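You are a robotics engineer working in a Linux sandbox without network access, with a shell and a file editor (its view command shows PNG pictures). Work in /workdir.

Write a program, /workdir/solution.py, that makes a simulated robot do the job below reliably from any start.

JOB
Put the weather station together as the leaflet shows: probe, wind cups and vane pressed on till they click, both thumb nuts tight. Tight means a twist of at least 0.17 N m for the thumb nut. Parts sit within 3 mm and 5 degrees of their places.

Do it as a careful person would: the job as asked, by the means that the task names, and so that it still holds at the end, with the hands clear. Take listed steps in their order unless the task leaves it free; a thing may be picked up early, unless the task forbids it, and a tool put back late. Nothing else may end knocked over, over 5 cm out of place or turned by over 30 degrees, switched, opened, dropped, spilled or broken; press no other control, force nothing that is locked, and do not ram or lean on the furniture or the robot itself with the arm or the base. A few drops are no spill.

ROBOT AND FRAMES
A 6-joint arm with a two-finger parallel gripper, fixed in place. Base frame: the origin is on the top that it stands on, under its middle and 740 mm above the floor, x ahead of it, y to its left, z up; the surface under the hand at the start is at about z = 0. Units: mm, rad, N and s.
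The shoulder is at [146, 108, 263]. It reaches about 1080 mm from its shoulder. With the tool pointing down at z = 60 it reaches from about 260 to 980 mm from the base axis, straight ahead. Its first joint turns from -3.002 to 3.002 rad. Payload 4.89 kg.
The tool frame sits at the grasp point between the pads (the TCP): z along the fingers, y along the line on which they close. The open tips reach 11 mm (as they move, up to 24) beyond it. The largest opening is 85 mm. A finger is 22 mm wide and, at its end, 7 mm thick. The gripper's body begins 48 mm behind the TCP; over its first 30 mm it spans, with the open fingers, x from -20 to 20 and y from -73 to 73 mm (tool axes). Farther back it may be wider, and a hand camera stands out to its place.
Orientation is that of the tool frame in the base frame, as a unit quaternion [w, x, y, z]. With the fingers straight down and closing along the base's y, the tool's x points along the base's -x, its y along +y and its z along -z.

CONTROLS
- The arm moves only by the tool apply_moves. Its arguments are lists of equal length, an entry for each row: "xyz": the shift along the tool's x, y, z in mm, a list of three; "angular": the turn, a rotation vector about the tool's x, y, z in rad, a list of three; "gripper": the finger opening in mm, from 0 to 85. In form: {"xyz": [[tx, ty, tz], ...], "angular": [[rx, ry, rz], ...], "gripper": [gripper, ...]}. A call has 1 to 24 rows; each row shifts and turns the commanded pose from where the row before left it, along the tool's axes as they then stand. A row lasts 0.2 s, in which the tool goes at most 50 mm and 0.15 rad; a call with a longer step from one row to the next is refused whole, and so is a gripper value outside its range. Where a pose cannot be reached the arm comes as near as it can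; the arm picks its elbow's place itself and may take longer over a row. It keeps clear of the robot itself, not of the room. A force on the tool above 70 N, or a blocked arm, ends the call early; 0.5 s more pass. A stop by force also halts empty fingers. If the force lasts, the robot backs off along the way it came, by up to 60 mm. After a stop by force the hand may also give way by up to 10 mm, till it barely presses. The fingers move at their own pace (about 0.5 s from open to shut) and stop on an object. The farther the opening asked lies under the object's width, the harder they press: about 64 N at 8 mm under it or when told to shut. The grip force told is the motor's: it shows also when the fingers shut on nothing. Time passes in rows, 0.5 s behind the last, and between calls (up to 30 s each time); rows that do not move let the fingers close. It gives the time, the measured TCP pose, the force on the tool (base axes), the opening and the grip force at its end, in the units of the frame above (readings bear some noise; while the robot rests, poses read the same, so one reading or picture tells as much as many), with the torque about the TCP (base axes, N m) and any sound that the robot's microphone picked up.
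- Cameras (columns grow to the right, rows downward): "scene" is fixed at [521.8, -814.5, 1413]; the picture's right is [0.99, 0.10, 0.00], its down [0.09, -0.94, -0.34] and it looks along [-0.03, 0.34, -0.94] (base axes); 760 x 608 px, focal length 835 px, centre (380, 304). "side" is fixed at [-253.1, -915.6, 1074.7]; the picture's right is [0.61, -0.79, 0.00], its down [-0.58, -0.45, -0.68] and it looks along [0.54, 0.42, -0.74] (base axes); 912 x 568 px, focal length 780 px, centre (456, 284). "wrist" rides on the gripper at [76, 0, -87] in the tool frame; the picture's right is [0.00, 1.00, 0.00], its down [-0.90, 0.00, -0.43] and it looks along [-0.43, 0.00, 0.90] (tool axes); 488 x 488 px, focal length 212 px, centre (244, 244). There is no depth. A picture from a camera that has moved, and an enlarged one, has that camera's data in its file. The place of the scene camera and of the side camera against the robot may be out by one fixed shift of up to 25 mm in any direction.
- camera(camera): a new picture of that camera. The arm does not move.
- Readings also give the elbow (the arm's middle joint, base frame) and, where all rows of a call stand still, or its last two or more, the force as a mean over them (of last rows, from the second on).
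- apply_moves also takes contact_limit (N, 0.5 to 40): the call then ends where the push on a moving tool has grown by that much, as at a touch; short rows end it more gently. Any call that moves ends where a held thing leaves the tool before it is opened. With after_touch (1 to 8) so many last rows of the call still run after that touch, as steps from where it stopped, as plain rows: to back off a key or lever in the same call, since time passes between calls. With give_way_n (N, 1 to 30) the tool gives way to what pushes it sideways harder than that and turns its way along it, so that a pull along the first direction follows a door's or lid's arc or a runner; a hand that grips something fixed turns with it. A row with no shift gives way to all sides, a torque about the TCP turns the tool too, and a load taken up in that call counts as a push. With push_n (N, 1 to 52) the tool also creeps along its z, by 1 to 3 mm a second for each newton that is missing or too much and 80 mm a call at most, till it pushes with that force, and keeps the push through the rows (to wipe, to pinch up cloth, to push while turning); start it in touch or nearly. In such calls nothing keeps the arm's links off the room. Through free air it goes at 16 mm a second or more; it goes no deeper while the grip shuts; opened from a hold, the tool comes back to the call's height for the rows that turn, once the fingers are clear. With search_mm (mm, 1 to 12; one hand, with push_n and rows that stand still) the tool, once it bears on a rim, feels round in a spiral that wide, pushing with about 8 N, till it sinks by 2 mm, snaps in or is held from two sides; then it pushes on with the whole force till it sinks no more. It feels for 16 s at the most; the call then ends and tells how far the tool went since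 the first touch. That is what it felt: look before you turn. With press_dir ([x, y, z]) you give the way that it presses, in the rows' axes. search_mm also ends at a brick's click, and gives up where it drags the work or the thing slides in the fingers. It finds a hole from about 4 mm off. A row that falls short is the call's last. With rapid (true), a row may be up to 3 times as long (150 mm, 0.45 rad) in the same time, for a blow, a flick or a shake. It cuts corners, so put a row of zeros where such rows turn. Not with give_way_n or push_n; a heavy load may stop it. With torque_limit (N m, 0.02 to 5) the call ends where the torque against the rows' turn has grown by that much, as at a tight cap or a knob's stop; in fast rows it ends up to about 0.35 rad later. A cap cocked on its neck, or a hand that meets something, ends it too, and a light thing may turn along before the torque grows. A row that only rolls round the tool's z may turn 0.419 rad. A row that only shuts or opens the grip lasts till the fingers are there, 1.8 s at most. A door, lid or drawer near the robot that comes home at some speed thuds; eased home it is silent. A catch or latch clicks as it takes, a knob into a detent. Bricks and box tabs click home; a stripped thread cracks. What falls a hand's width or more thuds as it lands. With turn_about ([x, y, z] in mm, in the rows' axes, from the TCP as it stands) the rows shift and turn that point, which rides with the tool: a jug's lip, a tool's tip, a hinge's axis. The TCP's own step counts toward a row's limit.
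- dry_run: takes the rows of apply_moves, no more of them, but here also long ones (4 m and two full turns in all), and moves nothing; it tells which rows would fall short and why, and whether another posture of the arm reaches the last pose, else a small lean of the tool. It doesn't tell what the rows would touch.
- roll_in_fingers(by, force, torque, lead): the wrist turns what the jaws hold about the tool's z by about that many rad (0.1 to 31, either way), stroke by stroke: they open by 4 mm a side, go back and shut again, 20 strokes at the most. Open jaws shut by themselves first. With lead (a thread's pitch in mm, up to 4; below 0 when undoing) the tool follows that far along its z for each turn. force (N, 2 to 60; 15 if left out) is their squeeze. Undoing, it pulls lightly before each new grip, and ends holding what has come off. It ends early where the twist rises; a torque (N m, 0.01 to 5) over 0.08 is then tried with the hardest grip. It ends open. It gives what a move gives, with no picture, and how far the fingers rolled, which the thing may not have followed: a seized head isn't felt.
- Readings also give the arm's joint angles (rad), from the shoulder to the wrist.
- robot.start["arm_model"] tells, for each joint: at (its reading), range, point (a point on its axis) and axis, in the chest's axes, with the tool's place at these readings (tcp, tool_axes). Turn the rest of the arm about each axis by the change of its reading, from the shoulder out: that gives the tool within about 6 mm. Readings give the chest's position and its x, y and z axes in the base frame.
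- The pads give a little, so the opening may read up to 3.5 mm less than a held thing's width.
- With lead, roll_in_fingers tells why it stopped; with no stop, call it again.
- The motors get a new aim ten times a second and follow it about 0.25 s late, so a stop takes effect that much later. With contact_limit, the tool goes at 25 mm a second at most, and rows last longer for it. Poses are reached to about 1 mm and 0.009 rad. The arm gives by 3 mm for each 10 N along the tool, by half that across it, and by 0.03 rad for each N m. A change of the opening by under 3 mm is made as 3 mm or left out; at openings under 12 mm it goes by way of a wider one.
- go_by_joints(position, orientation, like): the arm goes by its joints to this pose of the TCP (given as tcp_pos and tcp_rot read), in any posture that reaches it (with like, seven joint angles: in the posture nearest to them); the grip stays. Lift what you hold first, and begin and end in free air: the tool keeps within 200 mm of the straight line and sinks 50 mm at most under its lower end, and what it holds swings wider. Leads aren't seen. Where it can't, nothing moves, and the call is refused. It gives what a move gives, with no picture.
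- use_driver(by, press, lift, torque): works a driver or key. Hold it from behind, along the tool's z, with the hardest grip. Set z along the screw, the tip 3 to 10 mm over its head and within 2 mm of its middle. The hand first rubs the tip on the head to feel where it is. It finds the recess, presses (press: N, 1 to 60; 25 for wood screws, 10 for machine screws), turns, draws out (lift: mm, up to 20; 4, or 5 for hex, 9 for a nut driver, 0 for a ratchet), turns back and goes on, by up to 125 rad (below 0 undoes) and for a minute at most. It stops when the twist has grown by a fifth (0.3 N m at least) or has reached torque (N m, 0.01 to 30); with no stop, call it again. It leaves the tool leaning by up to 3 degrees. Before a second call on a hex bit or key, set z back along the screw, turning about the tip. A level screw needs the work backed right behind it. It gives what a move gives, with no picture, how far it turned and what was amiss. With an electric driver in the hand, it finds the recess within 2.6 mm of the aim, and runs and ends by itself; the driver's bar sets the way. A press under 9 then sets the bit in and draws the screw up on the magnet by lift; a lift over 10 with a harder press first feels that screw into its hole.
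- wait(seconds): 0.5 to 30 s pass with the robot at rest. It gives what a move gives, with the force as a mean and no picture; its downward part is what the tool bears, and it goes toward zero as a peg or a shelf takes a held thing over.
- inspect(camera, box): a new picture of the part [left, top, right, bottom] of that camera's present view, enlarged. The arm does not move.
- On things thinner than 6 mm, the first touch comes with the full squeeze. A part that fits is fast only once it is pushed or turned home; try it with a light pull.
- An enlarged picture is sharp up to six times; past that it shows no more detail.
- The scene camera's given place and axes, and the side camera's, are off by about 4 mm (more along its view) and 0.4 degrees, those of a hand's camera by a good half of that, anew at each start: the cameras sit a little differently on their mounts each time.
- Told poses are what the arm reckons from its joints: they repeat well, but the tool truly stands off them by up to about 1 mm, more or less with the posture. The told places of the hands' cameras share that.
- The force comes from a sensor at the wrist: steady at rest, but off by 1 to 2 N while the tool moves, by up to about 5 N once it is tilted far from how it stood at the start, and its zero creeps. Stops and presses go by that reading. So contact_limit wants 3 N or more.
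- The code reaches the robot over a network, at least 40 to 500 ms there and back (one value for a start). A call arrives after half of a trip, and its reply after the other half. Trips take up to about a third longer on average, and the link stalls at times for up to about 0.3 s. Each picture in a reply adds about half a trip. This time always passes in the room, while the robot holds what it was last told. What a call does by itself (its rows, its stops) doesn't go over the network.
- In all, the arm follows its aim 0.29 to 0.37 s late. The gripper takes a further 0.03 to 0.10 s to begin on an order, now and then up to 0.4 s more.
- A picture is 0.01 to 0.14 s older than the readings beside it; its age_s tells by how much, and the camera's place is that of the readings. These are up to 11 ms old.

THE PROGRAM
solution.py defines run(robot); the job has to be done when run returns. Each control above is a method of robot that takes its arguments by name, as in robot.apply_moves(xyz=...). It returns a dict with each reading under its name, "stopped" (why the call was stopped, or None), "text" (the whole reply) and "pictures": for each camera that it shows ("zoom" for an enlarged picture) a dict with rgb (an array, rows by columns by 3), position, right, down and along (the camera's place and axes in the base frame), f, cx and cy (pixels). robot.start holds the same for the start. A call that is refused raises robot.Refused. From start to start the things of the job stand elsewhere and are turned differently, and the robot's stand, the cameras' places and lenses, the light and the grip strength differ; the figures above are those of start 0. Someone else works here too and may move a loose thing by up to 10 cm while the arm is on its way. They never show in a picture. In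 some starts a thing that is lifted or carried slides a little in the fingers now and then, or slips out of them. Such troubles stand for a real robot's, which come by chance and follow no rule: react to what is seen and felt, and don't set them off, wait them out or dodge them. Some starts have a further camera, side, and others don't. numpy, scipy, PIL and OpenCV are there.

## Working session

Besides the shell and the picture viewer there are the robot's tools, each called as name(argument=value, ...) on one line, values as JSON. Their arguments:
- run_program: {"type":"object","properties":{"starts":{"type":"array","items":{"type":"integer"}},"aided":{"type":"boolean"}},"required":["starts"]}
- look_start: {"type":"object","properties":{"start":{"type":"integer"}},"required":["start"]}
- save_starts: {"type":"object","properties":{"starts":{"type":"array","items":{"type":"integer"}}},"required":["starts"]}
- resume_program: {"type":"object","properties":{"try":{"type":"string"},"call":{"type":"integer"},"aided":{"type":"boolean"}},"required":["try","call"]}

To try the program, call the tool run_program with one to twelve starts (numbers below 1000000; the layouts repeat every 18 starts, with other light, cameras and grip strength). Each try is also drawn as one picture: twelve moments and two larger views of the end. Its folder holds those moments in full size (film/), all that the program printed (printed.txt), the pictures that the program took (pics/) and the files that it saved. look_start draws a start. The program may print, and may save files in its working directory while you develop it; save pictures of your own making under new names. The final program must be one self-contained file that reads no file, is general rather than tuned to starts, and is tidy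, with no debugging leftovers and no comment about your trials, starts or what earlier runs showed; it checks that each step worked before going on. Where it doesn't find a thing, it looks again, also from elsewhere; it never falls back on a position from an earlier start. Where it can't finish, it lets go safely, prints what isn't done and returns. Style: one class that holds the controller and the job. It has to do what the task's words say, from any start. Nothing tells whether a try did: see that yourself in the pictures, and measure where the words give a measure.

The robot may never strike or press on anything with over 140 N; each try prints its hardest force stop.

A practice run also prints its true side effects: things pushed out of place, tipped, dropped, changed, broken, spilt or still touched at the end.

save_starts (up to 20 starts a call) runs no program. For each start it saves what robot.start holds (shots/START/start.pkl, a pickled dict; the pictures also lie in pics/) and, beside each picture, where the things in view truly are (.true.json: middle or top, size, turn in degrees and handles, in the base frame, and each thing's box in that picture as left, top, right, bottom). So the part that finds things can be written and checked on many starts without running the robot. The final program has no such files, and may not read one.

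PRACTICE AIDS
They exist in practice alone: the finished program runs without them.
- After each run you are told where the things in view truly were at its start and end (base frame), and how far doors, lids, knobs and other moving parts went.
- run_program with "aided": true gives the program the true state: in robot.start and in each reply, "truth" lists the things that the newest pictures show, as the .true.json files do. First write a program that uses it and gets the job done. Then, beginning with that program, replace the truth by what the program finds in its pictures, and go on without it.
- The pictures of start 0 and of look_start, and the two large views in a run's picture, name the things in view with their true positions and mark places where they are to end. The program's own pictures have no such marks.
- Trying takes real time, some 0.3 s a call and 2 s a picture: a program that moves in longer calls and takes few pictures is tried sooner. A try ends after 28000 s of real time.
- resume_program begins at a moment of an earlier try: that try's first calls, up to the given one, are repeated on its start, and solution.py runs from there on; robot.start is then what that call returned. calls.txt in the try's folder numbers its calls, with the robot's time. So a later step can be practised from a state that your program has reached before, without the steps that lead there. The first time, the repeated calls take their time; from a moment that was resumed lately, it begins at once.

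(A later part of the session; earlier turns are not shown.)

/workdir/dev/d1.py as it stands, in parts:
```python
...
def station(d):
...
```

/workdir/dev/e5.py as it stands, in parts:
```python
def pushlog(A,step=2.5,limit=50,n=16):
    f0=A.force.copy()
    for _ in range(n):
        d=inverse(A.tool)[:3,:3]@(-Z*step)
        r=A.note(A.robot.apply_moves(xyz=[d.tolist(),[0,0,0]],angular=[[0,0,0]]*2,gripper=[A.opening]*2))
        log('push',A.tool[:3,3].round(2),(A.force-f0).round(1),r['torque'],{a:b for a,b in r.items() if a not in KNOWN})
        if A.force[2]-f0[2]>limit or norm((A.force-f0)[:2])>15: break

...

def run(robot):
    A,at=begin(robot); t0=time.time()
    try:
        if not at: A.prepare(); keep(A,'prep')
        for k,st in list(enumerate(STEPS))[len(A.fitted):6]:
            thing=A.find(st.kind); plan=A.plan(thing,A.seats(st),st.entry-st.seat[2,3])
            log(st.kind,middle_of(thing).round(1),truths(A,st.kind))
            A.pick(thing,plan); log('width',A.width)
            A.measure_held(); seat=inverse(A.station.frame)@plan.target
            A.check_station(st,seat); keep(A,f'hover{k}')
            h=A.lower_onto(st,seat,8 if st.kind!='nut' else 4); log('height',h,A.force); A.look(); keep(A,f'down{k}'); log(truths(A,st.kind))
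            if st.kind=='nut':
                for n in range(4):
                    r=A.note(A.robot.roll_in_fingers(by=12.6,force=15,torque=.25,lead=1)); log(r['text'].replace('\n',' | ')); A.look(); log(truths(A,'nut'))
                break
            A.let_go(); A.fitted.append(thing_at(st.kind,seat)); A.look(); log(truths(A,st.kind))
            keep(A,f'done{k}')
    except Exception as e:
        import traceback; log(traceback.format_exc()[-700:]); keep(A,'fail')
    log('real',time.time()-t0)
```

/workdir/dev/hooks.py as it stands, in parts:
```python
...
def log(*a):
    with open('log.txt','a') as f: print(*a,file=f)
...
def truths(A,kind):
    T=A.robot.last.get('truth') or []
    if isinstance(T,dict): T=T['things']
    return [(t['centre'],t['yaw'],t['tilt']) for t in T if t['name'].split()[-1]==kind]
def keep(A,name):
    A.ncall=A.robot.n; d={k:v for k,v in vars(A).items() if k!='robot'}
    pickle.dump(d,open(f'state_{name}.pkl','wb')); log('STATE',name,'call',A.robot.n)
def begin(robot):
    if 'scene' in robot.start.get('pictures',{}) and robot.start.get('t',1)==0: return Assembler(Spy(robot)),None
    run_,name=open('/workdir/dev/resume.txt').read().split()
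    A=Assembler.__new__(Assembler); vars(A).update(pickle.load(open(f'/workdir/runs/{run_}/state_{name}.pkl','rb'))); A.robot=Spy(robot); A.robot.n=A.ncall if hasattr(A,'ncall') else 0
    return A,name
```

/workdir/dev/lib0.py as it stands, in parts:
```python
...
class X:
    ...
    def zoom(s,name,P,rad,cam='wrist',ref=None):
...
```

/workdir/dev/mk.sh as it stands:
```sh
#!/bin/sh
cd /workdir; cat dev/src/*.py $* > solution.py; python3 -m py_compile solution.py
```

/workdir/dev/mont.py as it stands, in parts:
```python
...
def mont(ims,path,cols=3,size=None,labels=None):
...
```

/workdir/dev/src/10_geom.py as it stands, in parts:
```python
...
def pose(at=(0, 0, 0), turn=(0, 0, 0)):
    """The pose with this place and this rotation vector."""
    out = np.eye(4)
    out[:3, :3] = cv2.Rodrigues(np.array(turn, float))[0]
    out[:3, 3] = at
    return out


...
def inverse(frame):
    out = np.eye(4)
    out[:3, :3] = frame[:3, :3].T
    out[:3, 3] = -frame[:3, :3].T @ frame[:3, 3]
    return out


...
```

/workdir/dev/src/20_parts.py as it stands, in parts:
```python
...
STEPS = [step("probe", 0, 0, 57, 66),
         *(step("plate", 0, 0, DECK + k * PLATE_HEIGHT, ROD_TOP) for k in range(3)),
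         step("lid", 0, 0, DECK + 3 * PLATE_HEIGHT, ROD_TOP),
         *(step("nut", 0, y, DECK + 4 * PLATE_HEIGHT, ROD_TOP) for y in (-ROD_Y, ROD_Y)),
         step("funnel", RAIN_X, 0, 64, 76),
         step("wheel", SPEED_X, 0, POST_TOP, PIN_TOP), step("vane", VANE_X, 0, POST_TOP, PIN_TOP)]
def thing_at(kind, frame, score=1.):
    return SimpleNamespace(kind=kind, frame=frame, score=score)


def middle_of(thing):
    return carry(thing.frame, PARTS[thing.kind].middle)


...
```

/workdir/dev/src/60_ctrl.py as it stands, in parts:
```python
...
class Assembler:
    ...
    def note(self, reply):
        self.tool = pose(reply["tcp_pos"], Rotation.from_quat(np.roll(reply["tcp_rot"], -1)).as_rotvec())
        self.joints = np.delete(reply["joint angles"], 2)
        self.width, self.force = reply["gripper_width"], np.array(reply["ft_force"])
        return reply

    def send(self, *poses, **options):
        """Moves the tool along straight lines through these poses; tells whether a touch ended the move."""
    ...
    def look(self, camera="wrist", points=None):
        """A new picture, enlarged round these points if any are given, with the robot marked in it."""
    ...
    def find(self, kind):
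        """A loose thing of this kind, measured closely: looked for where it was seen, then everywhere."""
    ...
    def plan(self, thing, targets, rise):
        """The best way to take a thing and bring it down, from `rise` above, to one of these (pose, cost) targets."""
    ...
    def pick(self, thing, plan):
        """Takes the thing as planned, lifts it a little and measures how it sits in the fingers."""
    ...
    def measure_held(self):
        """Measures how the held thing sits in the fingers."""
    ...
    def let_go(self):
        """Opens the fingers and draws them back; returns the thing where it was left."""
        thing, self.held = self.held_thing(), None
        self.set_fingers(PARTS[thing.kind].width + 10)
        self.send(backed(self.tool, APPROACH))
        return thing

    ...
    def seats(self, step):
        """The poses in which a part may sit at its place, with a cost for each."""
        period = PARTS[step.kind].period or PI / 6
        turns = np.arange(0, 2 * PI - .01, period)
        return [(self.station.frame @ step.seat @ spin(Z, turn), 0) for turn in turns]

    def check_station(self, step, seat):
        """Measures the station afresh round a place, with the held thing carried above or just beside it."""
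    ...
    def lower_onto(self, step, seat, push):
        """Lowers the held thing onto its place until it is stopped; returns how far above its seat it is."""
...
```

```bash
cd /workdir; cut -c1-900 runs/019_start0/log.txt | grep -v "stop=None {}" | sed 's/the force on the tool changed by as much.*along as the t/TOUCH/' | head -70
```

```text
  fit0 measure 0.94 [ 1.38 -0.19  0.08] [-0.     0.001  0.034] 
plate [ 126.7 -351.3    9.1] [([368.0, -141.0, 8.0], 107.0, 0), ([461.0, -249.0, 64.0], 0.0, 0), ([126.0, -351.0, 8.0], 126.0, 0)]
  fit1 measure 1.00 [0.14 0.08 0.07] [-0. -0.  0.] 
width 54.0
  fit2 measure_held 0.95 [0.19 0.59 0.03] [0.002 0.001 0.001] 
  fit3 measure 0.91 [ 0.29 -0.07  0.06] [-0.001 -0.001 -0.   ] 
STATE hover2 call 91
  fit4 measure_held 0.83 [-0.75 -0.27 -0.1 ] [-0.     0.001  0.   ] 
  #95 t222.9 apply_moves {'contact_limit': 8} z[460.7, -249.2, 94.3] F[0.4, -0.2, 1.1] T[0.04, 0.01, 0.0] w54.0 stop=stopped in row 2: TOUCHool got"}
height -0.031326481525326244 [ 0.4 -0.2  1.1]
STATE down2 call 96
[([368.0, -141.0, 8.0], 107.0, 0), ([461.0, -249.0, 64.0], 0.0, 0), ([461.0, -250.0, 80.0], -180.0, 0)]
[([368.0, -141.0, 8.0], 107.0, 0), ([461.0, -249.0, 64.0], 0.0, 0), ([461.0, -250.0, 80.0], -180.0, 0)]
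STATE done2 call 99
  fit5 measure 0.92 [ 0.21 -0.93  0.02] [-0.001 -0.    -0.025] 
plate [ 368.8 -140.5    9.1] [([368.0, -141.0, 8.0], 107.0, 0), ([461.0, -249.0, 64.0], 0.0, 0), ([461.0, -250.0, 80.0], -180.0, 0)]
  fit6 measure 1.00 [ 0.07 -0.45  0.02] [-0.  0. -0.] 
width 54.0
  fit7 measure_held 0.99 [ 0.25 -0.44  0.13] [-0.001  0.001  0.003] 
  fit8 measure 0.89 [-0.01 -0.24 -0.04] [0.001 0.002 0.   ] 
STATE hover3 call 117
  fit9 measure_held 0.78 [ 0.15  0.87 -0.22] [ 0.003 -0.003  0.003] 
  #126 t276.0 apply_moves {'contact_limit': 8} z[460.6, -250.1, 110.7] F[-0.1, -0.2, 0.9] T[-0.02, 0.0, -0.01] w54.0 stop=stopped in row 2: TOUCHool got"}
height -0.22881833622726333 [-0.1 -0.2  0.9]
STATE down3 call 127
[([460.0, -250.0, 96.0], 0.0, 0), ([461.0, -249.0, 64.0], 0.0, 0), ([461.0, -250.0, 80.0], -180.0, 0)]
[([460.0, -250.0, 96.0], 0.0, 0), ([461.0, -249.0, 64.0], 0.0, 0), ([461.0, -250.0, 80.0], -180.0, 0)]
STATE done3 call 130
  fit10 measure 0.96 [-0.08  0.23  0.1 ] [-0.001  0.    -0.004] 
lid [ 338.6 -370.1    9.7] [([338.0, -370.0, 9.0], 165.0, 0)]
  fit11 measure 0.94 [0.23 0.01 0.13] [-0.  0. -0.] 
width 54.0
  fit12 measure_held 0.93 [0.06 0.14 0.11] [ 0.001  0.002 -0.001] 
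  fit13 measure 0.92 [0.02 0.22 0.01] [-0. -0. -0.] 
STATE hover4 call 147
  fit14 measure_held 0.85 [-0.16  0.3  -0.48] [ 0.001  0.002 -0.001] 
  #151 t316.1 apply_moves {'contact_limit': 8} z[461.1, -250.1, 126.5] F[-0.2, 0.0, 0.7] T[0.01, 0.02, 0.0] w54.0 stop=stopped in row 1: TOUCHool got"}
height 0.08971338887799618 [-0.2  0.   0.7]
STATE down4 call 152
[([461.0, -250.0, 112.0], -180.0, 0)]
[([461.0, -250.0, 113.0], -180.0, 0)]
STATE done4 call 155
  fit15 measure 0.64 [ 0.45 -0.19  0.  ] [-0. -0. -0.] 
nut [ 576.2 -434.1    8. ] [([481.0, -134.0, 7.0], -12.0, 0), ([575.0, -434.0, 7.0], -162.0, 0)]
  fit16 measure 0.68 [ 0.14 -0.17  0.01] [-0. -0. -0.] 
width 24.1
  fit17 measure_held 0.78 [-0.06  0.05 -0.12] [0.    0.007 0.   ] 
  fit18 measure 0.87 [-0.14 -0.24  0.01] [0.001 0.    0.   ] 
STATE hover5 call 173
  fit19 measure_held 0.55 [-0.09  0.18  0.1 ] [ 0.001 -0.001 -0.   ] 
  #180 t387.6 apply_moves {'contact_limit': 4} z[460.2, -281.5, 153.6] F[0.3, -0.8, 0.9] T[0.02, 0.02, -0.01] w24.1 stop=stopped in row 1: TOUCHool got"}
height 5.334906226178305 [ 0.3 -0.8  0.9]
STATE down5 call 181
[([481.0, -134.0, 7.0], -12.0, 0), ([460.0, -282.0, 133.0], 167.0, 0)]
  #182 t437.6 roll_in_fingers {'by': 12.6, 'force': 15, 'torque': 0.25, 'lead': 1} z[460.5, -281.4, 150.8] F[0.3, 0.1, -0.1] T[-0.01, 0.04, 0.0] w35.5 stop=None {'mean force': [0.44, 0.15, -0.13], 'fingers rolled': 12.601, 'strokes': 6}
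t: 437.6 | tcp_pos: [460.5, -281.4, 150.8] | tcp_rot: [0.008, 0.722, 0.692, -0.008] | ft_force: [0.3, 0.1, -0.1] | mean force: [0.44, 0.15, -0.13] | torque: [-0.01, 0.04, 0.0] | gripper_width: 35.5 | gripper_force: 0.0 | joint angles: [-0.883, 0.234, 0.0, 2.152, 2.405, 1.585, 0.73] | elbow: [127.9, -72.1, 676.1] | chest position: [0.1, 0.2, 263.0] | chest axes: [[1.0, 0.0, 0.0], [0.0, 1.0, 0.0], [0.0, 0.0, 1.0]] | fingers rolled: 12.601 | strokes: 6
[([481.0, -134.0, 7.0], -12.0, 0), ([460.0, -282.0, 131.0], 164.0, 0)]
  #184 t489.2 roll_in_fingers {'by': 12.6, 'force': 15, 'torque': 0.25, 'lead': 1} z[460.7, -280.9, 149.7] F[0.2, -0.4, -0.2] T[0.06, 0.02, -0.01] w35.5 stop=None {'mean force': [0.35, -0.37, -0.29], 'fingers rolled': 12.601, 'strokes': 6}
t: 489.2 | tcp_pos: [460.7, -280.9, 149.7] | tcp_rot: [0.007, 0.735, 0.678, -0.012] | ft_force: [0.2, -0.4, -0.2] | mean force: [0.35, -0.37, -0.29] | torque: [0.06, 0.02, -0.01] | gripper_width: 35.5 | gripper_force: 0.0 | joint angles: [-0.878, 0.237, 0.0, 2.15, 2.405, 1.593, 0.775] | elbow: [129.2, -72.9, 676.0] | chest position: [0.1, 0.2, 263.0] | chest axes: [[1.0, 0.0, 0.0], [0.0, 1.0, 0.0], [0.0, 0.0, 1.0]] | fingers rolled: 12.601 | strokes: 6
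[([481.0, -134.0, 7.0], -12.0, 0), ([460.0, -282.0, 129.0], 160.0, 0)]
  #186 t545.9 roll_in_fingers {'by': 12.6, 'force': 15, 'torque': 0.25, 'lead': 1} z[460.9, -281.0, 147.7] F[0.2, -0.3, 0.0] T[0.06, 0.02, -0.02] w35.5 stop=the twist at the wrist rose to the torque asked for {'mean force': [0.28, -0.18, 0.1], 'fingers rolled': 11.729, 'strokes': 7}
t: 545.9 | tcp_pos: [460.9, -281.0, 147.7] | tcp_rot: [0.006, 0.754, 0.657, -0.017] | ft_force: [0.2, -0.3, 0.0] | mean force: [0.28, -0.18, 0.1] | torque: [0.06, 0.02, -0.02] | gripper_width: 35.5 | gripper_force: 0.1 | joint angles: [-0.871, 0.244, 0.0, 2.149, 2.405, 1.604, 0.836] | elbow: [132.0, -74.0, 675.0] | chest position: [0.1, 0.2, 263.0] | chest axes: [[1.0, 0.0, 0.0], [0.0, 1.0, 0.0], [0.0, 0.0, 1.0]] | fingers rolled: 11.729 | strokes: 7 | stopped: the twist at the wrist rose to the torque asked for
[([481.0, -134.0, 7.0], -12.0, 0), ([460.0, -282.0, 127.0], 156.0, 0)]
  #188 t558.5 roll_in_fingers {'by': 12.6, 'force': 15, 'torque': 0.25, 'lead': 1} z[460.8, -280.9, 147.8] F[0.6, -0.4, 0.0] T[0.07, 0.08, 0.0] w35.5 stop=the twist at the wrist rose to the torque asked for {'mean force': [0.41, -0.42, -0.02], 'fingers rolled': 0.017, 'strokes': 2}
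t: 558.5 | tcp_pos: [460.8, -280.9, 147.8] | tcp_rot: [0.009, 0.767, 0.641, -0.014] | ft_force: [0.6, -0.4, 0.0] | mean force: [0.41, -0.42, -0.02] | torque: [0.07, 0.08, 0.0] | gripper_width: 35.5 | gripper_force: 0.0 | joint angles: [-0.874, 0.243, 0.0, 2.152, 2.41, 1.6, 0.874] | elbow: [131.0, -73.8, 676.1] | chest position: [0.1, 0.2, 263.0] | chest axes: [[1.0, 0.0, 0.0], [0.0, 1.0, 0.0], [0.0, 0.0, 1.0]] | fingers rolled: 0.017 | strokes: 2 | stopped: the twist at the wrist rose to the torque asked for
[([481.0, -134.0, 7.0], -12.0, 0), ([460.0, -282.0, 127.0], 153.0, 0)]
real 742.851987361908
```

```bash
cd /workdir; ls -l --time-style=full-iso runs/019_start0/state* runs/019_start0/pics/*wrist.png | awk '{print substr($7,1,8),$9}' | sort | tail -32; tail -12 runs/019_start0/calls.txt
```

```text
00:00:00 runs/019_start0/pics/123_wrist.png
00:00:00 runs/019_start0/pics/126_wrist.png
00:00:00 runs/019_start0/pics/147_wrist.png
00:00:00 runs/019_start0/pics/150_wrist.png
00:00:00 runs/019_start0/pics/154_wrist.png
00:00:00 runs/019_start0/pics/182_wrist.png
00:00:00 runs/019_start0/pics/185_wrist.png
00:00:00 runs/019_start0/pics/188_wrist.png
00:00:00 runs/019_start0/pics/209_wrist.png
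00:00:00 runs/019_start0/pics/212_wrist.png
00:00:00 runs/019_start0/pics/216_wrist.png
00:00:00 runs/019_start0/pics/241_wrist.png
00:00:00 runs/019_start0/pics/244_wrist.png
00:00:00 runs/019_start0/pics/247_wrist.png
00:00:00 runs/019_start0/pics/250_wrist.png
00:00:00 runs/019_start0/pics/252_wrist.png
20:22:46 runs/019_start0/state_hover2.pkl
20:22:58 runs/019_start0/state_down2.pkl
20:23:03 runs/019_start0/state_done2.pkl
20:23:30 runs/019_start0/state_hover3.pkl
20:23:49 runs/019_start0/state_down3.pkl
20:23:55 runs/019_start0/state_done3.pkl
20:24:18 runs/019_start0/state_hover4.pkl
20:24:35 runs/019_start0/state_down4.pkl
20:24:46 runs/019_start0/state_done4.pkl
20:26:00 runs/019_start0/state_hover5.pkl
20:26:18 runs/019_start0/state_down5.pkl
198 384.6 s apply_moves
199 385.9 s apply_moves
200 387.6 s apply_moves
201 388.0 s camera
202 437.6 s roll_in_fingers
203 438.0 s camera
204 489.2 s roll_in_fingers
205 489.6 s camera
206 545.9 s roll_in_fingers
207 546.4 s camera
208 558.5 s roll_in_fingers
209 559.0 s camera
```

```bash
cd /workdir; echo "019_start0 done4" > dev/resume.txt
python3 - <<'EOF'
p='dev/e5.py'; s=open(p).read()
a=s.index("def run(")
s=s[:a]+'''def run(robot):
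    A,at=begin(robot); t0=time.time()
    try:
        for k,st in list(enumerate(STEPS))[7:]:
            thing=A.find(st.kind); plan=A.plan(thing,A.seats(st)[:1] if st.kind=='vane' else A.seats(st),st.entry-st.seat[2,3])
            log(st.kind,middle_of(thing).round(1),truths(A,st.kind))
            A.pick(thing,plan); log('width',A.width)
            A.measure_held(); seat=inverse(A.station.frame)@plan.target
            A.check_station(st,seat); keep(A,f'hover{k}')
            h=A.lower_onto(st,seat,6); log('height',h,A.force); A.look(); keep(A,f'down{k}'); log(truths(A,st.kind))
            pushlog(A,limit=15 if st.kind=='funnel' else 40); A.look(); log(truths(A,st.kind),truths(A,'base'))
            A.send(A.tool@pose())
            if st.kind=='wheel':
                r=A.note(A.robot.apply_moves(xyz=[[0,0,0]]*4,angular=[[0,0,.05]]*4,gripper=[A.opening]*4,torque_limit=.1)); log(r['text'].replace('\\n',' | ')); A.look(); log(truths(A,st.kind))
            A.let_go(); A.fitted.append(thing_at(st.kind,seat)); A.look(); log(truths(A,st.kind))
            keep(A,f'done{k}')
    except Exception as e:
        import traceback; log(traceback.format_exc()[-700:]); keep(A,'fail')
    log('real',time.time()-t0)
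'''
open(p,'w').write(s)
EOF
dev/mk.sh dev/hooks.py dev/e5.py
```

```text
(no output)
```

resume_program(try="019_start0", call=175, aided=true)

```text
start 0: the program ran to its end; ended at 499 s after 108 calls; force stops 0; side effects: none; picture: runs/020_start0/film.png
truly, at the start (base frame, mm): weather station base middle [503.0, -250.0, 66.0], turned 0.0 degrees; louver plate middle [368.0, -141.0, 8.0], turned 107.0 degrees; louver plate middle [238.0, -333.0, 8.0], turned 13.0 degrees; louver plate middle [126.0, -351.0, 8.0], turned 126.0 degrees; solar lid middle [338.0, -370.0, 9.0], turned 165.0 degrees; rain funnel middle [812.0, -251.0, 30.0], turned 124.0 degrees; temperature probe middle [96.0, -292.0, 8.0], turned -34.0 degrees; thumb nut middle [481.0, -134.0, 7.0], turned -12.0 degrees; thumb nut middle [575.0, -434.0, 7.0], turned -162.0 degrees; wind cup wheel middle [756.0, -392.0, 25.0], turned 178.0 degrees; wind vane middle [908.0, -117.0, 14.0], turned 15.0 degrees; weather station leaflet middle [553.0, 37.0, 133.0], turned -7.0 degrees; probe holder middle [250.0, -210.0, 12.0], turned 0.0 degrees
truly, at the end (base frame, mm): weather station base middle [503.0, -250.0, 66.0], turned 0.0 degrees; louver plate middle [461.0, -250.0, 96.0], turned 0.0 degrees; louver plate middle [461.0, -249.0, 64.0], turned 0.0 degrees; louver plate middle [461.0, -250.0, 80.0], turned -180.0 degrees; solar lid middle [461.0, -250.0, 113.0], turned -180.0 degrees; rain funnel middle [546.0, -250.0, 94.0], turned 124.0 degrees; temperature probe middle [460.0, -250.0, 80.0], turned 180.0 degrees; thumb nut middle [481.0, -134.0, 7.0], turned -12.0 degrees; thumb nut middle [575.0, -434.0, 7.0], turned -162.0 degrees; wind cup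 wheel middle [343.0, -262.0, 120.0], turned -120.0 degrees; wind vane middle [655.0, -250.0, 120.0], turned 0.0 degrees; weather station leaflet middle [553.0, 37.0, 133.0], turned -7.0 degrees; probe holder middle [250.0, -210.0, 12.0], turned 0.0 degrees
```

```bash
cd /workdir; cut -c1-500 runs/020_start0/log.txt | grep -v "stop=None {}" | sed 's/the force on the tool changed by as much.*along as the t/TOUCH/' | head -90
```

```text
  fit0 measure 0.94 [0.85 0.06 0.12] [-0.001 -0.001 -0.   ] 
funnel [ 812.6 -250.2   31.1] [([812.0, -251.0, 30.0], 124.0, 0)]
  fit1 measure 0.99 [ 0.09 -0.34  0.19] [-0.     0.001 -0.   ] 
width 59.6
  fit2 measure_held 1.00 [ 0.25 -0.3  -0.24] [-0.002 -0.001 -0.   ] 
  fit3 measure 0.88 [-0.3   0.65 -0.01] [ 0.001 -0.     0.   ] 
STATE hover7 call 170
  fit4 measure_held 0.90 [ 0.17  0.2  -0.07] [0.001 0.001 0.   ] 
  #177 t359.1 apply_moves {'contact_limit': 6} z[546.9, -249.7, 117.7] F[0.3, -0.5, 1.2] T[0.07, 0.03, -0.02] w59.6 stop=stopped in row 1: TOUCHool got"}
height -0.007228133669357817 [ 0.3 -0.5  1.2]
STATE down7 call 178
[([546.0, -250.0, 94.0], 123.0, 0)]
push [ 547.1 -249.9  117.7] [-1.2  0.8  5.2] [0.24, 0.02, -0.06] {}
push [ 547.1 -249.8  117.7] [-3.  -0.1 10.3] [0.33, 0.08, -0.04] {}
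push [ 547.1 -249.9  117.7] [-4.3  5.2 17.8] [-0.25, 0.43, 0.12] {}
[([546.0, -250.0, 94.0], 124.0, 0)] [([503.0, -250.0, 66.0], 0.0, 0)]
[([546.0, -250.0, 94.0], 124.0, 0)]
STATE done7 call 186
  fit5 measure 0.82 [ 0.25 -0.29  0.13] [ 0.    -0.001 -0.013] 
wheel [ 770.8 -392.3   26.1] [([756.0, -392.0, 25.0], 178.0, 0)]
  fit6 measure 0.77 [-0.5  -0.07  0.22] [-0.     0.001  0.   ] 
width 21.1
  fit7 measure_held 0.88 [ 0.24  0.77 -0.5 ] [-0.004  0.001  0.001] 
  fit8 measure 0.61 [-0.   -1.22  0.  ] [ 0.001  0.002 -0.001] 
STATE hover8 call 202
  fit9 measure_held 0.78 [-0.24 -0.76 -0.43] [ 0.001 -0.002  0.003] 
  #208 t410.6 apply_moves {'contact_limit': 6} z[351.9, -250.4, 149.8] F[0.1, 0.5, 1.8] T[-0.08, 0.07, -0.03] w21.1 stop=stopped in row 1: TOUCHool got"}
height 1.7524668653274489 [0.1 0.5 1.8]
STATE down8 call 209
[([343.0, -262.0, 121.0], -120.0, 0)]
push [ 351.9 -250.3  149.6] [-0.7  1.5  3.6] [-0.12, 0.04, -0.01] {}
push [ 351.9 -250.2  149.5] [-2.1  3.5 13.1] [-0.11, 0.07, -0.02] {}
push [ 351.9 -250.3  149.5] [-3.1  4.8 18.7] [-0.07, 0.09, -0.01] {}
push [ 351.9 -250.3  149.4] [-4.1  6.1 24.7] [-0.02, 0.11, -0.02] {}
push [ 351.9 -250.3  149.3] [-5.4  7.9 33.2] [0.09, 0.15, -0.02] {}
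push [ 351.9 -250.7  148.3] [-5.   7.8 36. ] [0.15, 0.2, -0.01] {}
push [ 352.1 -250.3  145.9] [-5.1  6.  38.9] [0.17, 0.21, 0.0] {'heard': 'snap'}
push [ 352.6 -250.5  144.7] [-5.4  8.9 40.6] [0.15, 0.22, 0.01] {}
[([343.0, -262.0, 120.0], -120.0, 0)] [([503.0, -250.0, 66.0], 0.0, 0)]
  #220 t425.8 apply_moves {'torque_limit': 0.1} z[352.8, -250.2, 143.2] F[1.6, 0.3, 0.1] T[-0.19, 0.07, -0.36] w21.1 stop=stopped in row 2: the torque grew by the amount asked; the commanded pose is now the measured one {'stopped in row 2': 'the torque grew by the amount asked; the commanded pose is now the measured one'}
t: 425.8 | tcp_pos: [352.8, -250.2, 143.2] | tcp_rot: [-0.057, 0.146, 0.988, 0.011] | ft_force: [1.6, 0.3, 0.1] | torque: [-0.19, 0.07, -0.36] | gripper_width: 21.1 | gripper_force: 38.2 | joint angles: [-1.014, 0.072, 0.0, 2.347, 2.328, 1.644, -0.717] | elbow: [82.0, -22.0, 687.1] | joints allow a turn about the tool's z of: [3.665, -2.269] | chest position: [0.1, 0.1, 263.0] | chest axes: [[1.0, -0.0001, 0.0], [0.0001, 1.0, 0.0], [0.0, 0.0, 1.0]] | stopped in row 2: the torque grew by the amou
[([343.0, -262.0, 120.0], -120.0, 0)]
[([343.0, -262.0, 120.0], -120.0, 0)]
STATE done8 call 224
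  fit10 measure 0.87 [ 0.64 -0.5   0.03] [-0.003  0.004 -0.012] 
vane [ 909.4 -115.9   14.4] [([908.0, -117.0, 14.0], 15.0, 97)]
  fit11 measure 0.80 [ 0.28 -0.09  0.06] [ 0.012 -0.003 -0.011] 
width 21.8
  fit12 measure_held 0.82 [0.36 0.64 0.28] [-0.001  0.    -0.007] 
  fit13 measure 0.74 [ 0.61  1.36 -0.05] [0.002 0.006 0.001] 
STATE hover9 call 244
  fit14 measure_held 0.80 [ 0.08 -0.36  0.41] [ 0.014  0.001 -0.004] 
  #248 t479.6 apply_moves {'contact_limit': 6} z[645.5, -231.0, 148.3] F[1.4, -0.2, 2.0] T[0.05, 0.14, -0.09] w21.8 stop=stopped in row 1: TOUCHool got"}
height 1.5719466334114571 [ 1.4 -0.2  2. ]
STATE down9 call 249
[([655.0, -250.0, 121.0], 0.0, 0)]
push [ 645.4 -230.9  148. ] [-0.6 -0.2  5.2] [0.03, 0.12, -0.07] {}
push [ 645.4 -230.9  147.9] [-1.  -0.3 10.1] [0.01, 0.16, -0.09] {}
push [ 645.1 -230.7  147.8] [-1.6 -0.4 14.9] [-0.1, 0.12, -0.11] {}
push [ 645.1 -230.7  147.6] [-2.5 -0.7 21.5] [-0.26, 0.07, -0.11] {}
push [ 645.1 -230.8  146.4] [-3.9 -0.9 23.8] [-0.3, 0.07, -0.11] {'heard': 'snap'}
push [ 645.1 -230.8  146.3] [-3.5 -0.8 27.9] [-0.36, 0.04, -0.13] {}
push [ 645.1 -230.7  146.1] [-3.9 -0.7 33.8] [-0.47, -0.04, -0.14] {}
push [ 645.1 -230.6  145.9] [-4.1 -3.3 37.6] [-0.57, -0.13, -0.13] {}
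push [ 645.1 -230.7  145.8] [-4.1 -3.4 42.1] [-0.7, -0.22, -0.17] {}
[([655.0, -250.0, 120.0], 0.0, 0)] [([503.0, -250.0, 66.0], 0.0, 0)]
[([655.0, -250.0, 120.0], 0.0, 0)]
STATE done9 call 263
real 337.32941126823425
```

```bash
cd /workdir; ls runs/018_start0/pics | grep zoom.png | head -5; ls runs/012_start0/pics | grep zoom.png; python3 - <<'EOF'
import sys,cv2,glob; sys.path.insert(0,'dev'); from mont import mont
fs=sorted(glob.glob('runs/018_start0/pics/*zoom.png'))[1:6]+sorted(glob.glob('runs/012_start0/pics/*zoom.png'))[:1]
ims=[cv2.imread(f)[...,::-1] for f in fs]
import numpy as np
ims=[(255*(i/255.)**.6).astype(np.uint8) for i in ims]
mont(ims,'dev/view/a.png',3,520)
EOF
```

```text
028_zoom.png
032_zoom.png
038_zoom.png
047_zoom.png
051_zoom.png
011_zoom.png
013_zoom.png
016_zoom.png
018_zoom.png
021_zoom.png
023_zoom.png
026_zoom.png
030_zoom.png
```

View /workdir/dev/view/a.png

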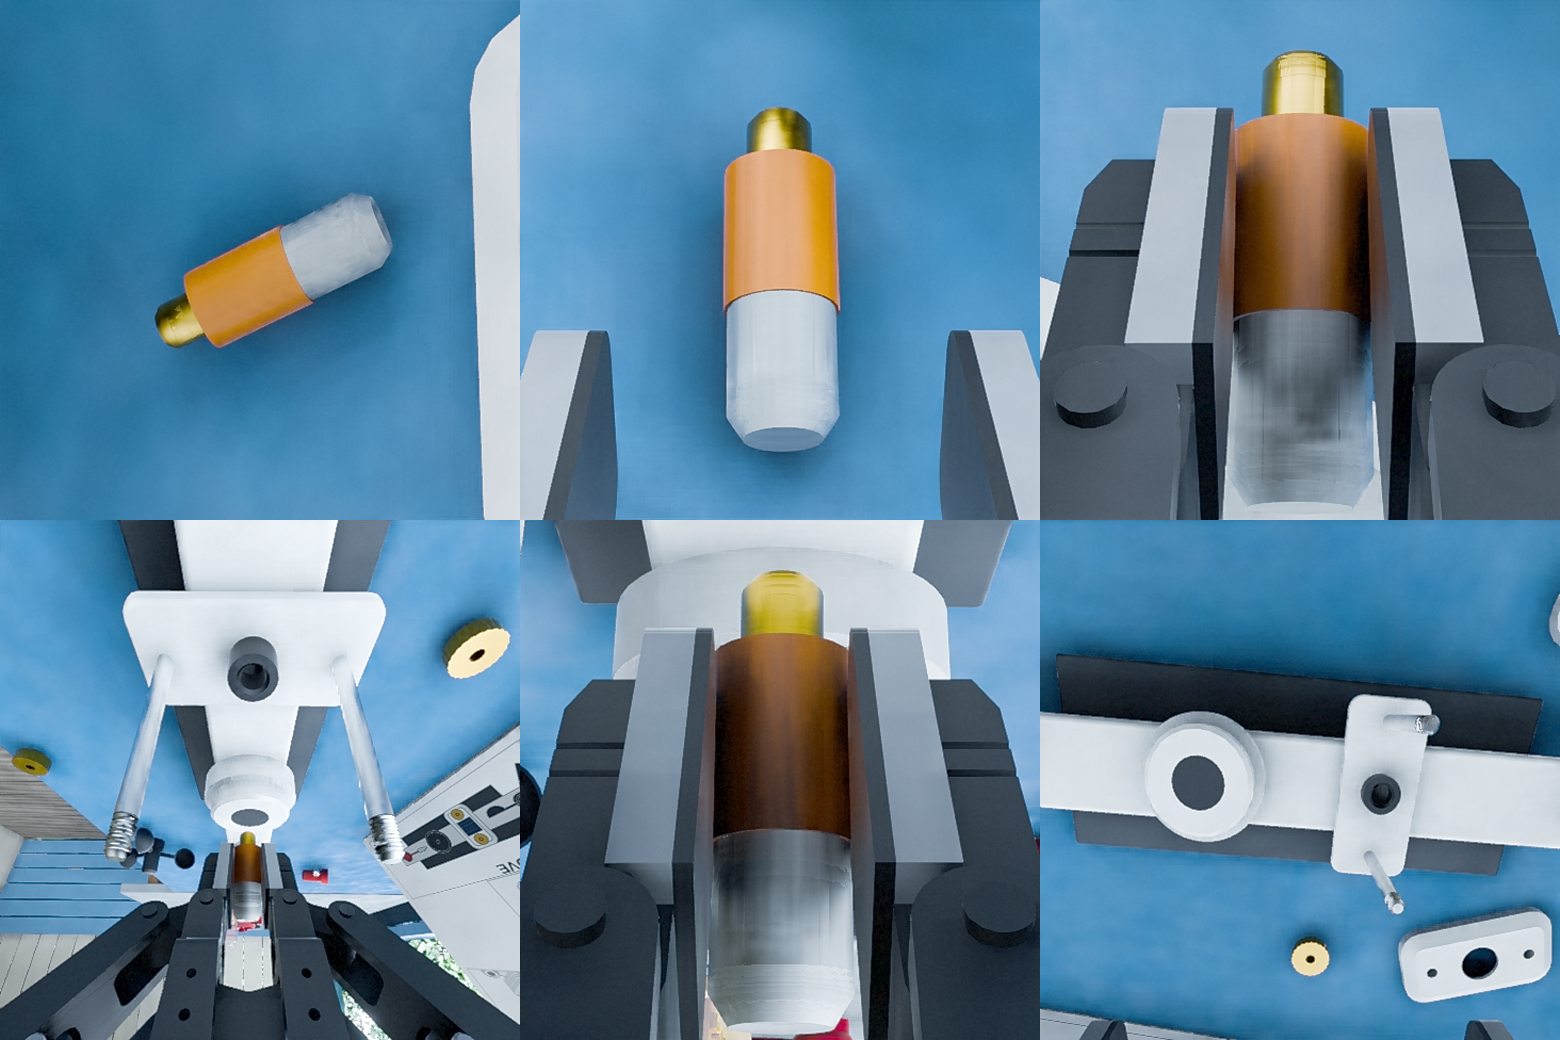

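```bash
cd /workdir; python3 - <<'EOF'
import sys,cv2,glob; sys.path.insert(0,'dev'); from mont import mont
fs=[glob.glob(f'shots/{k}/pics/*scene.png')[0] for k in (4,5,6,9,10,11,13,15,17)]
mont([cv2.imread(f)[...,::-1] for f in fs],'dev/view/a.png',3,600,labels=[f.split('/')[1] for f in fs])
EOF
```

```text
(no output)
```

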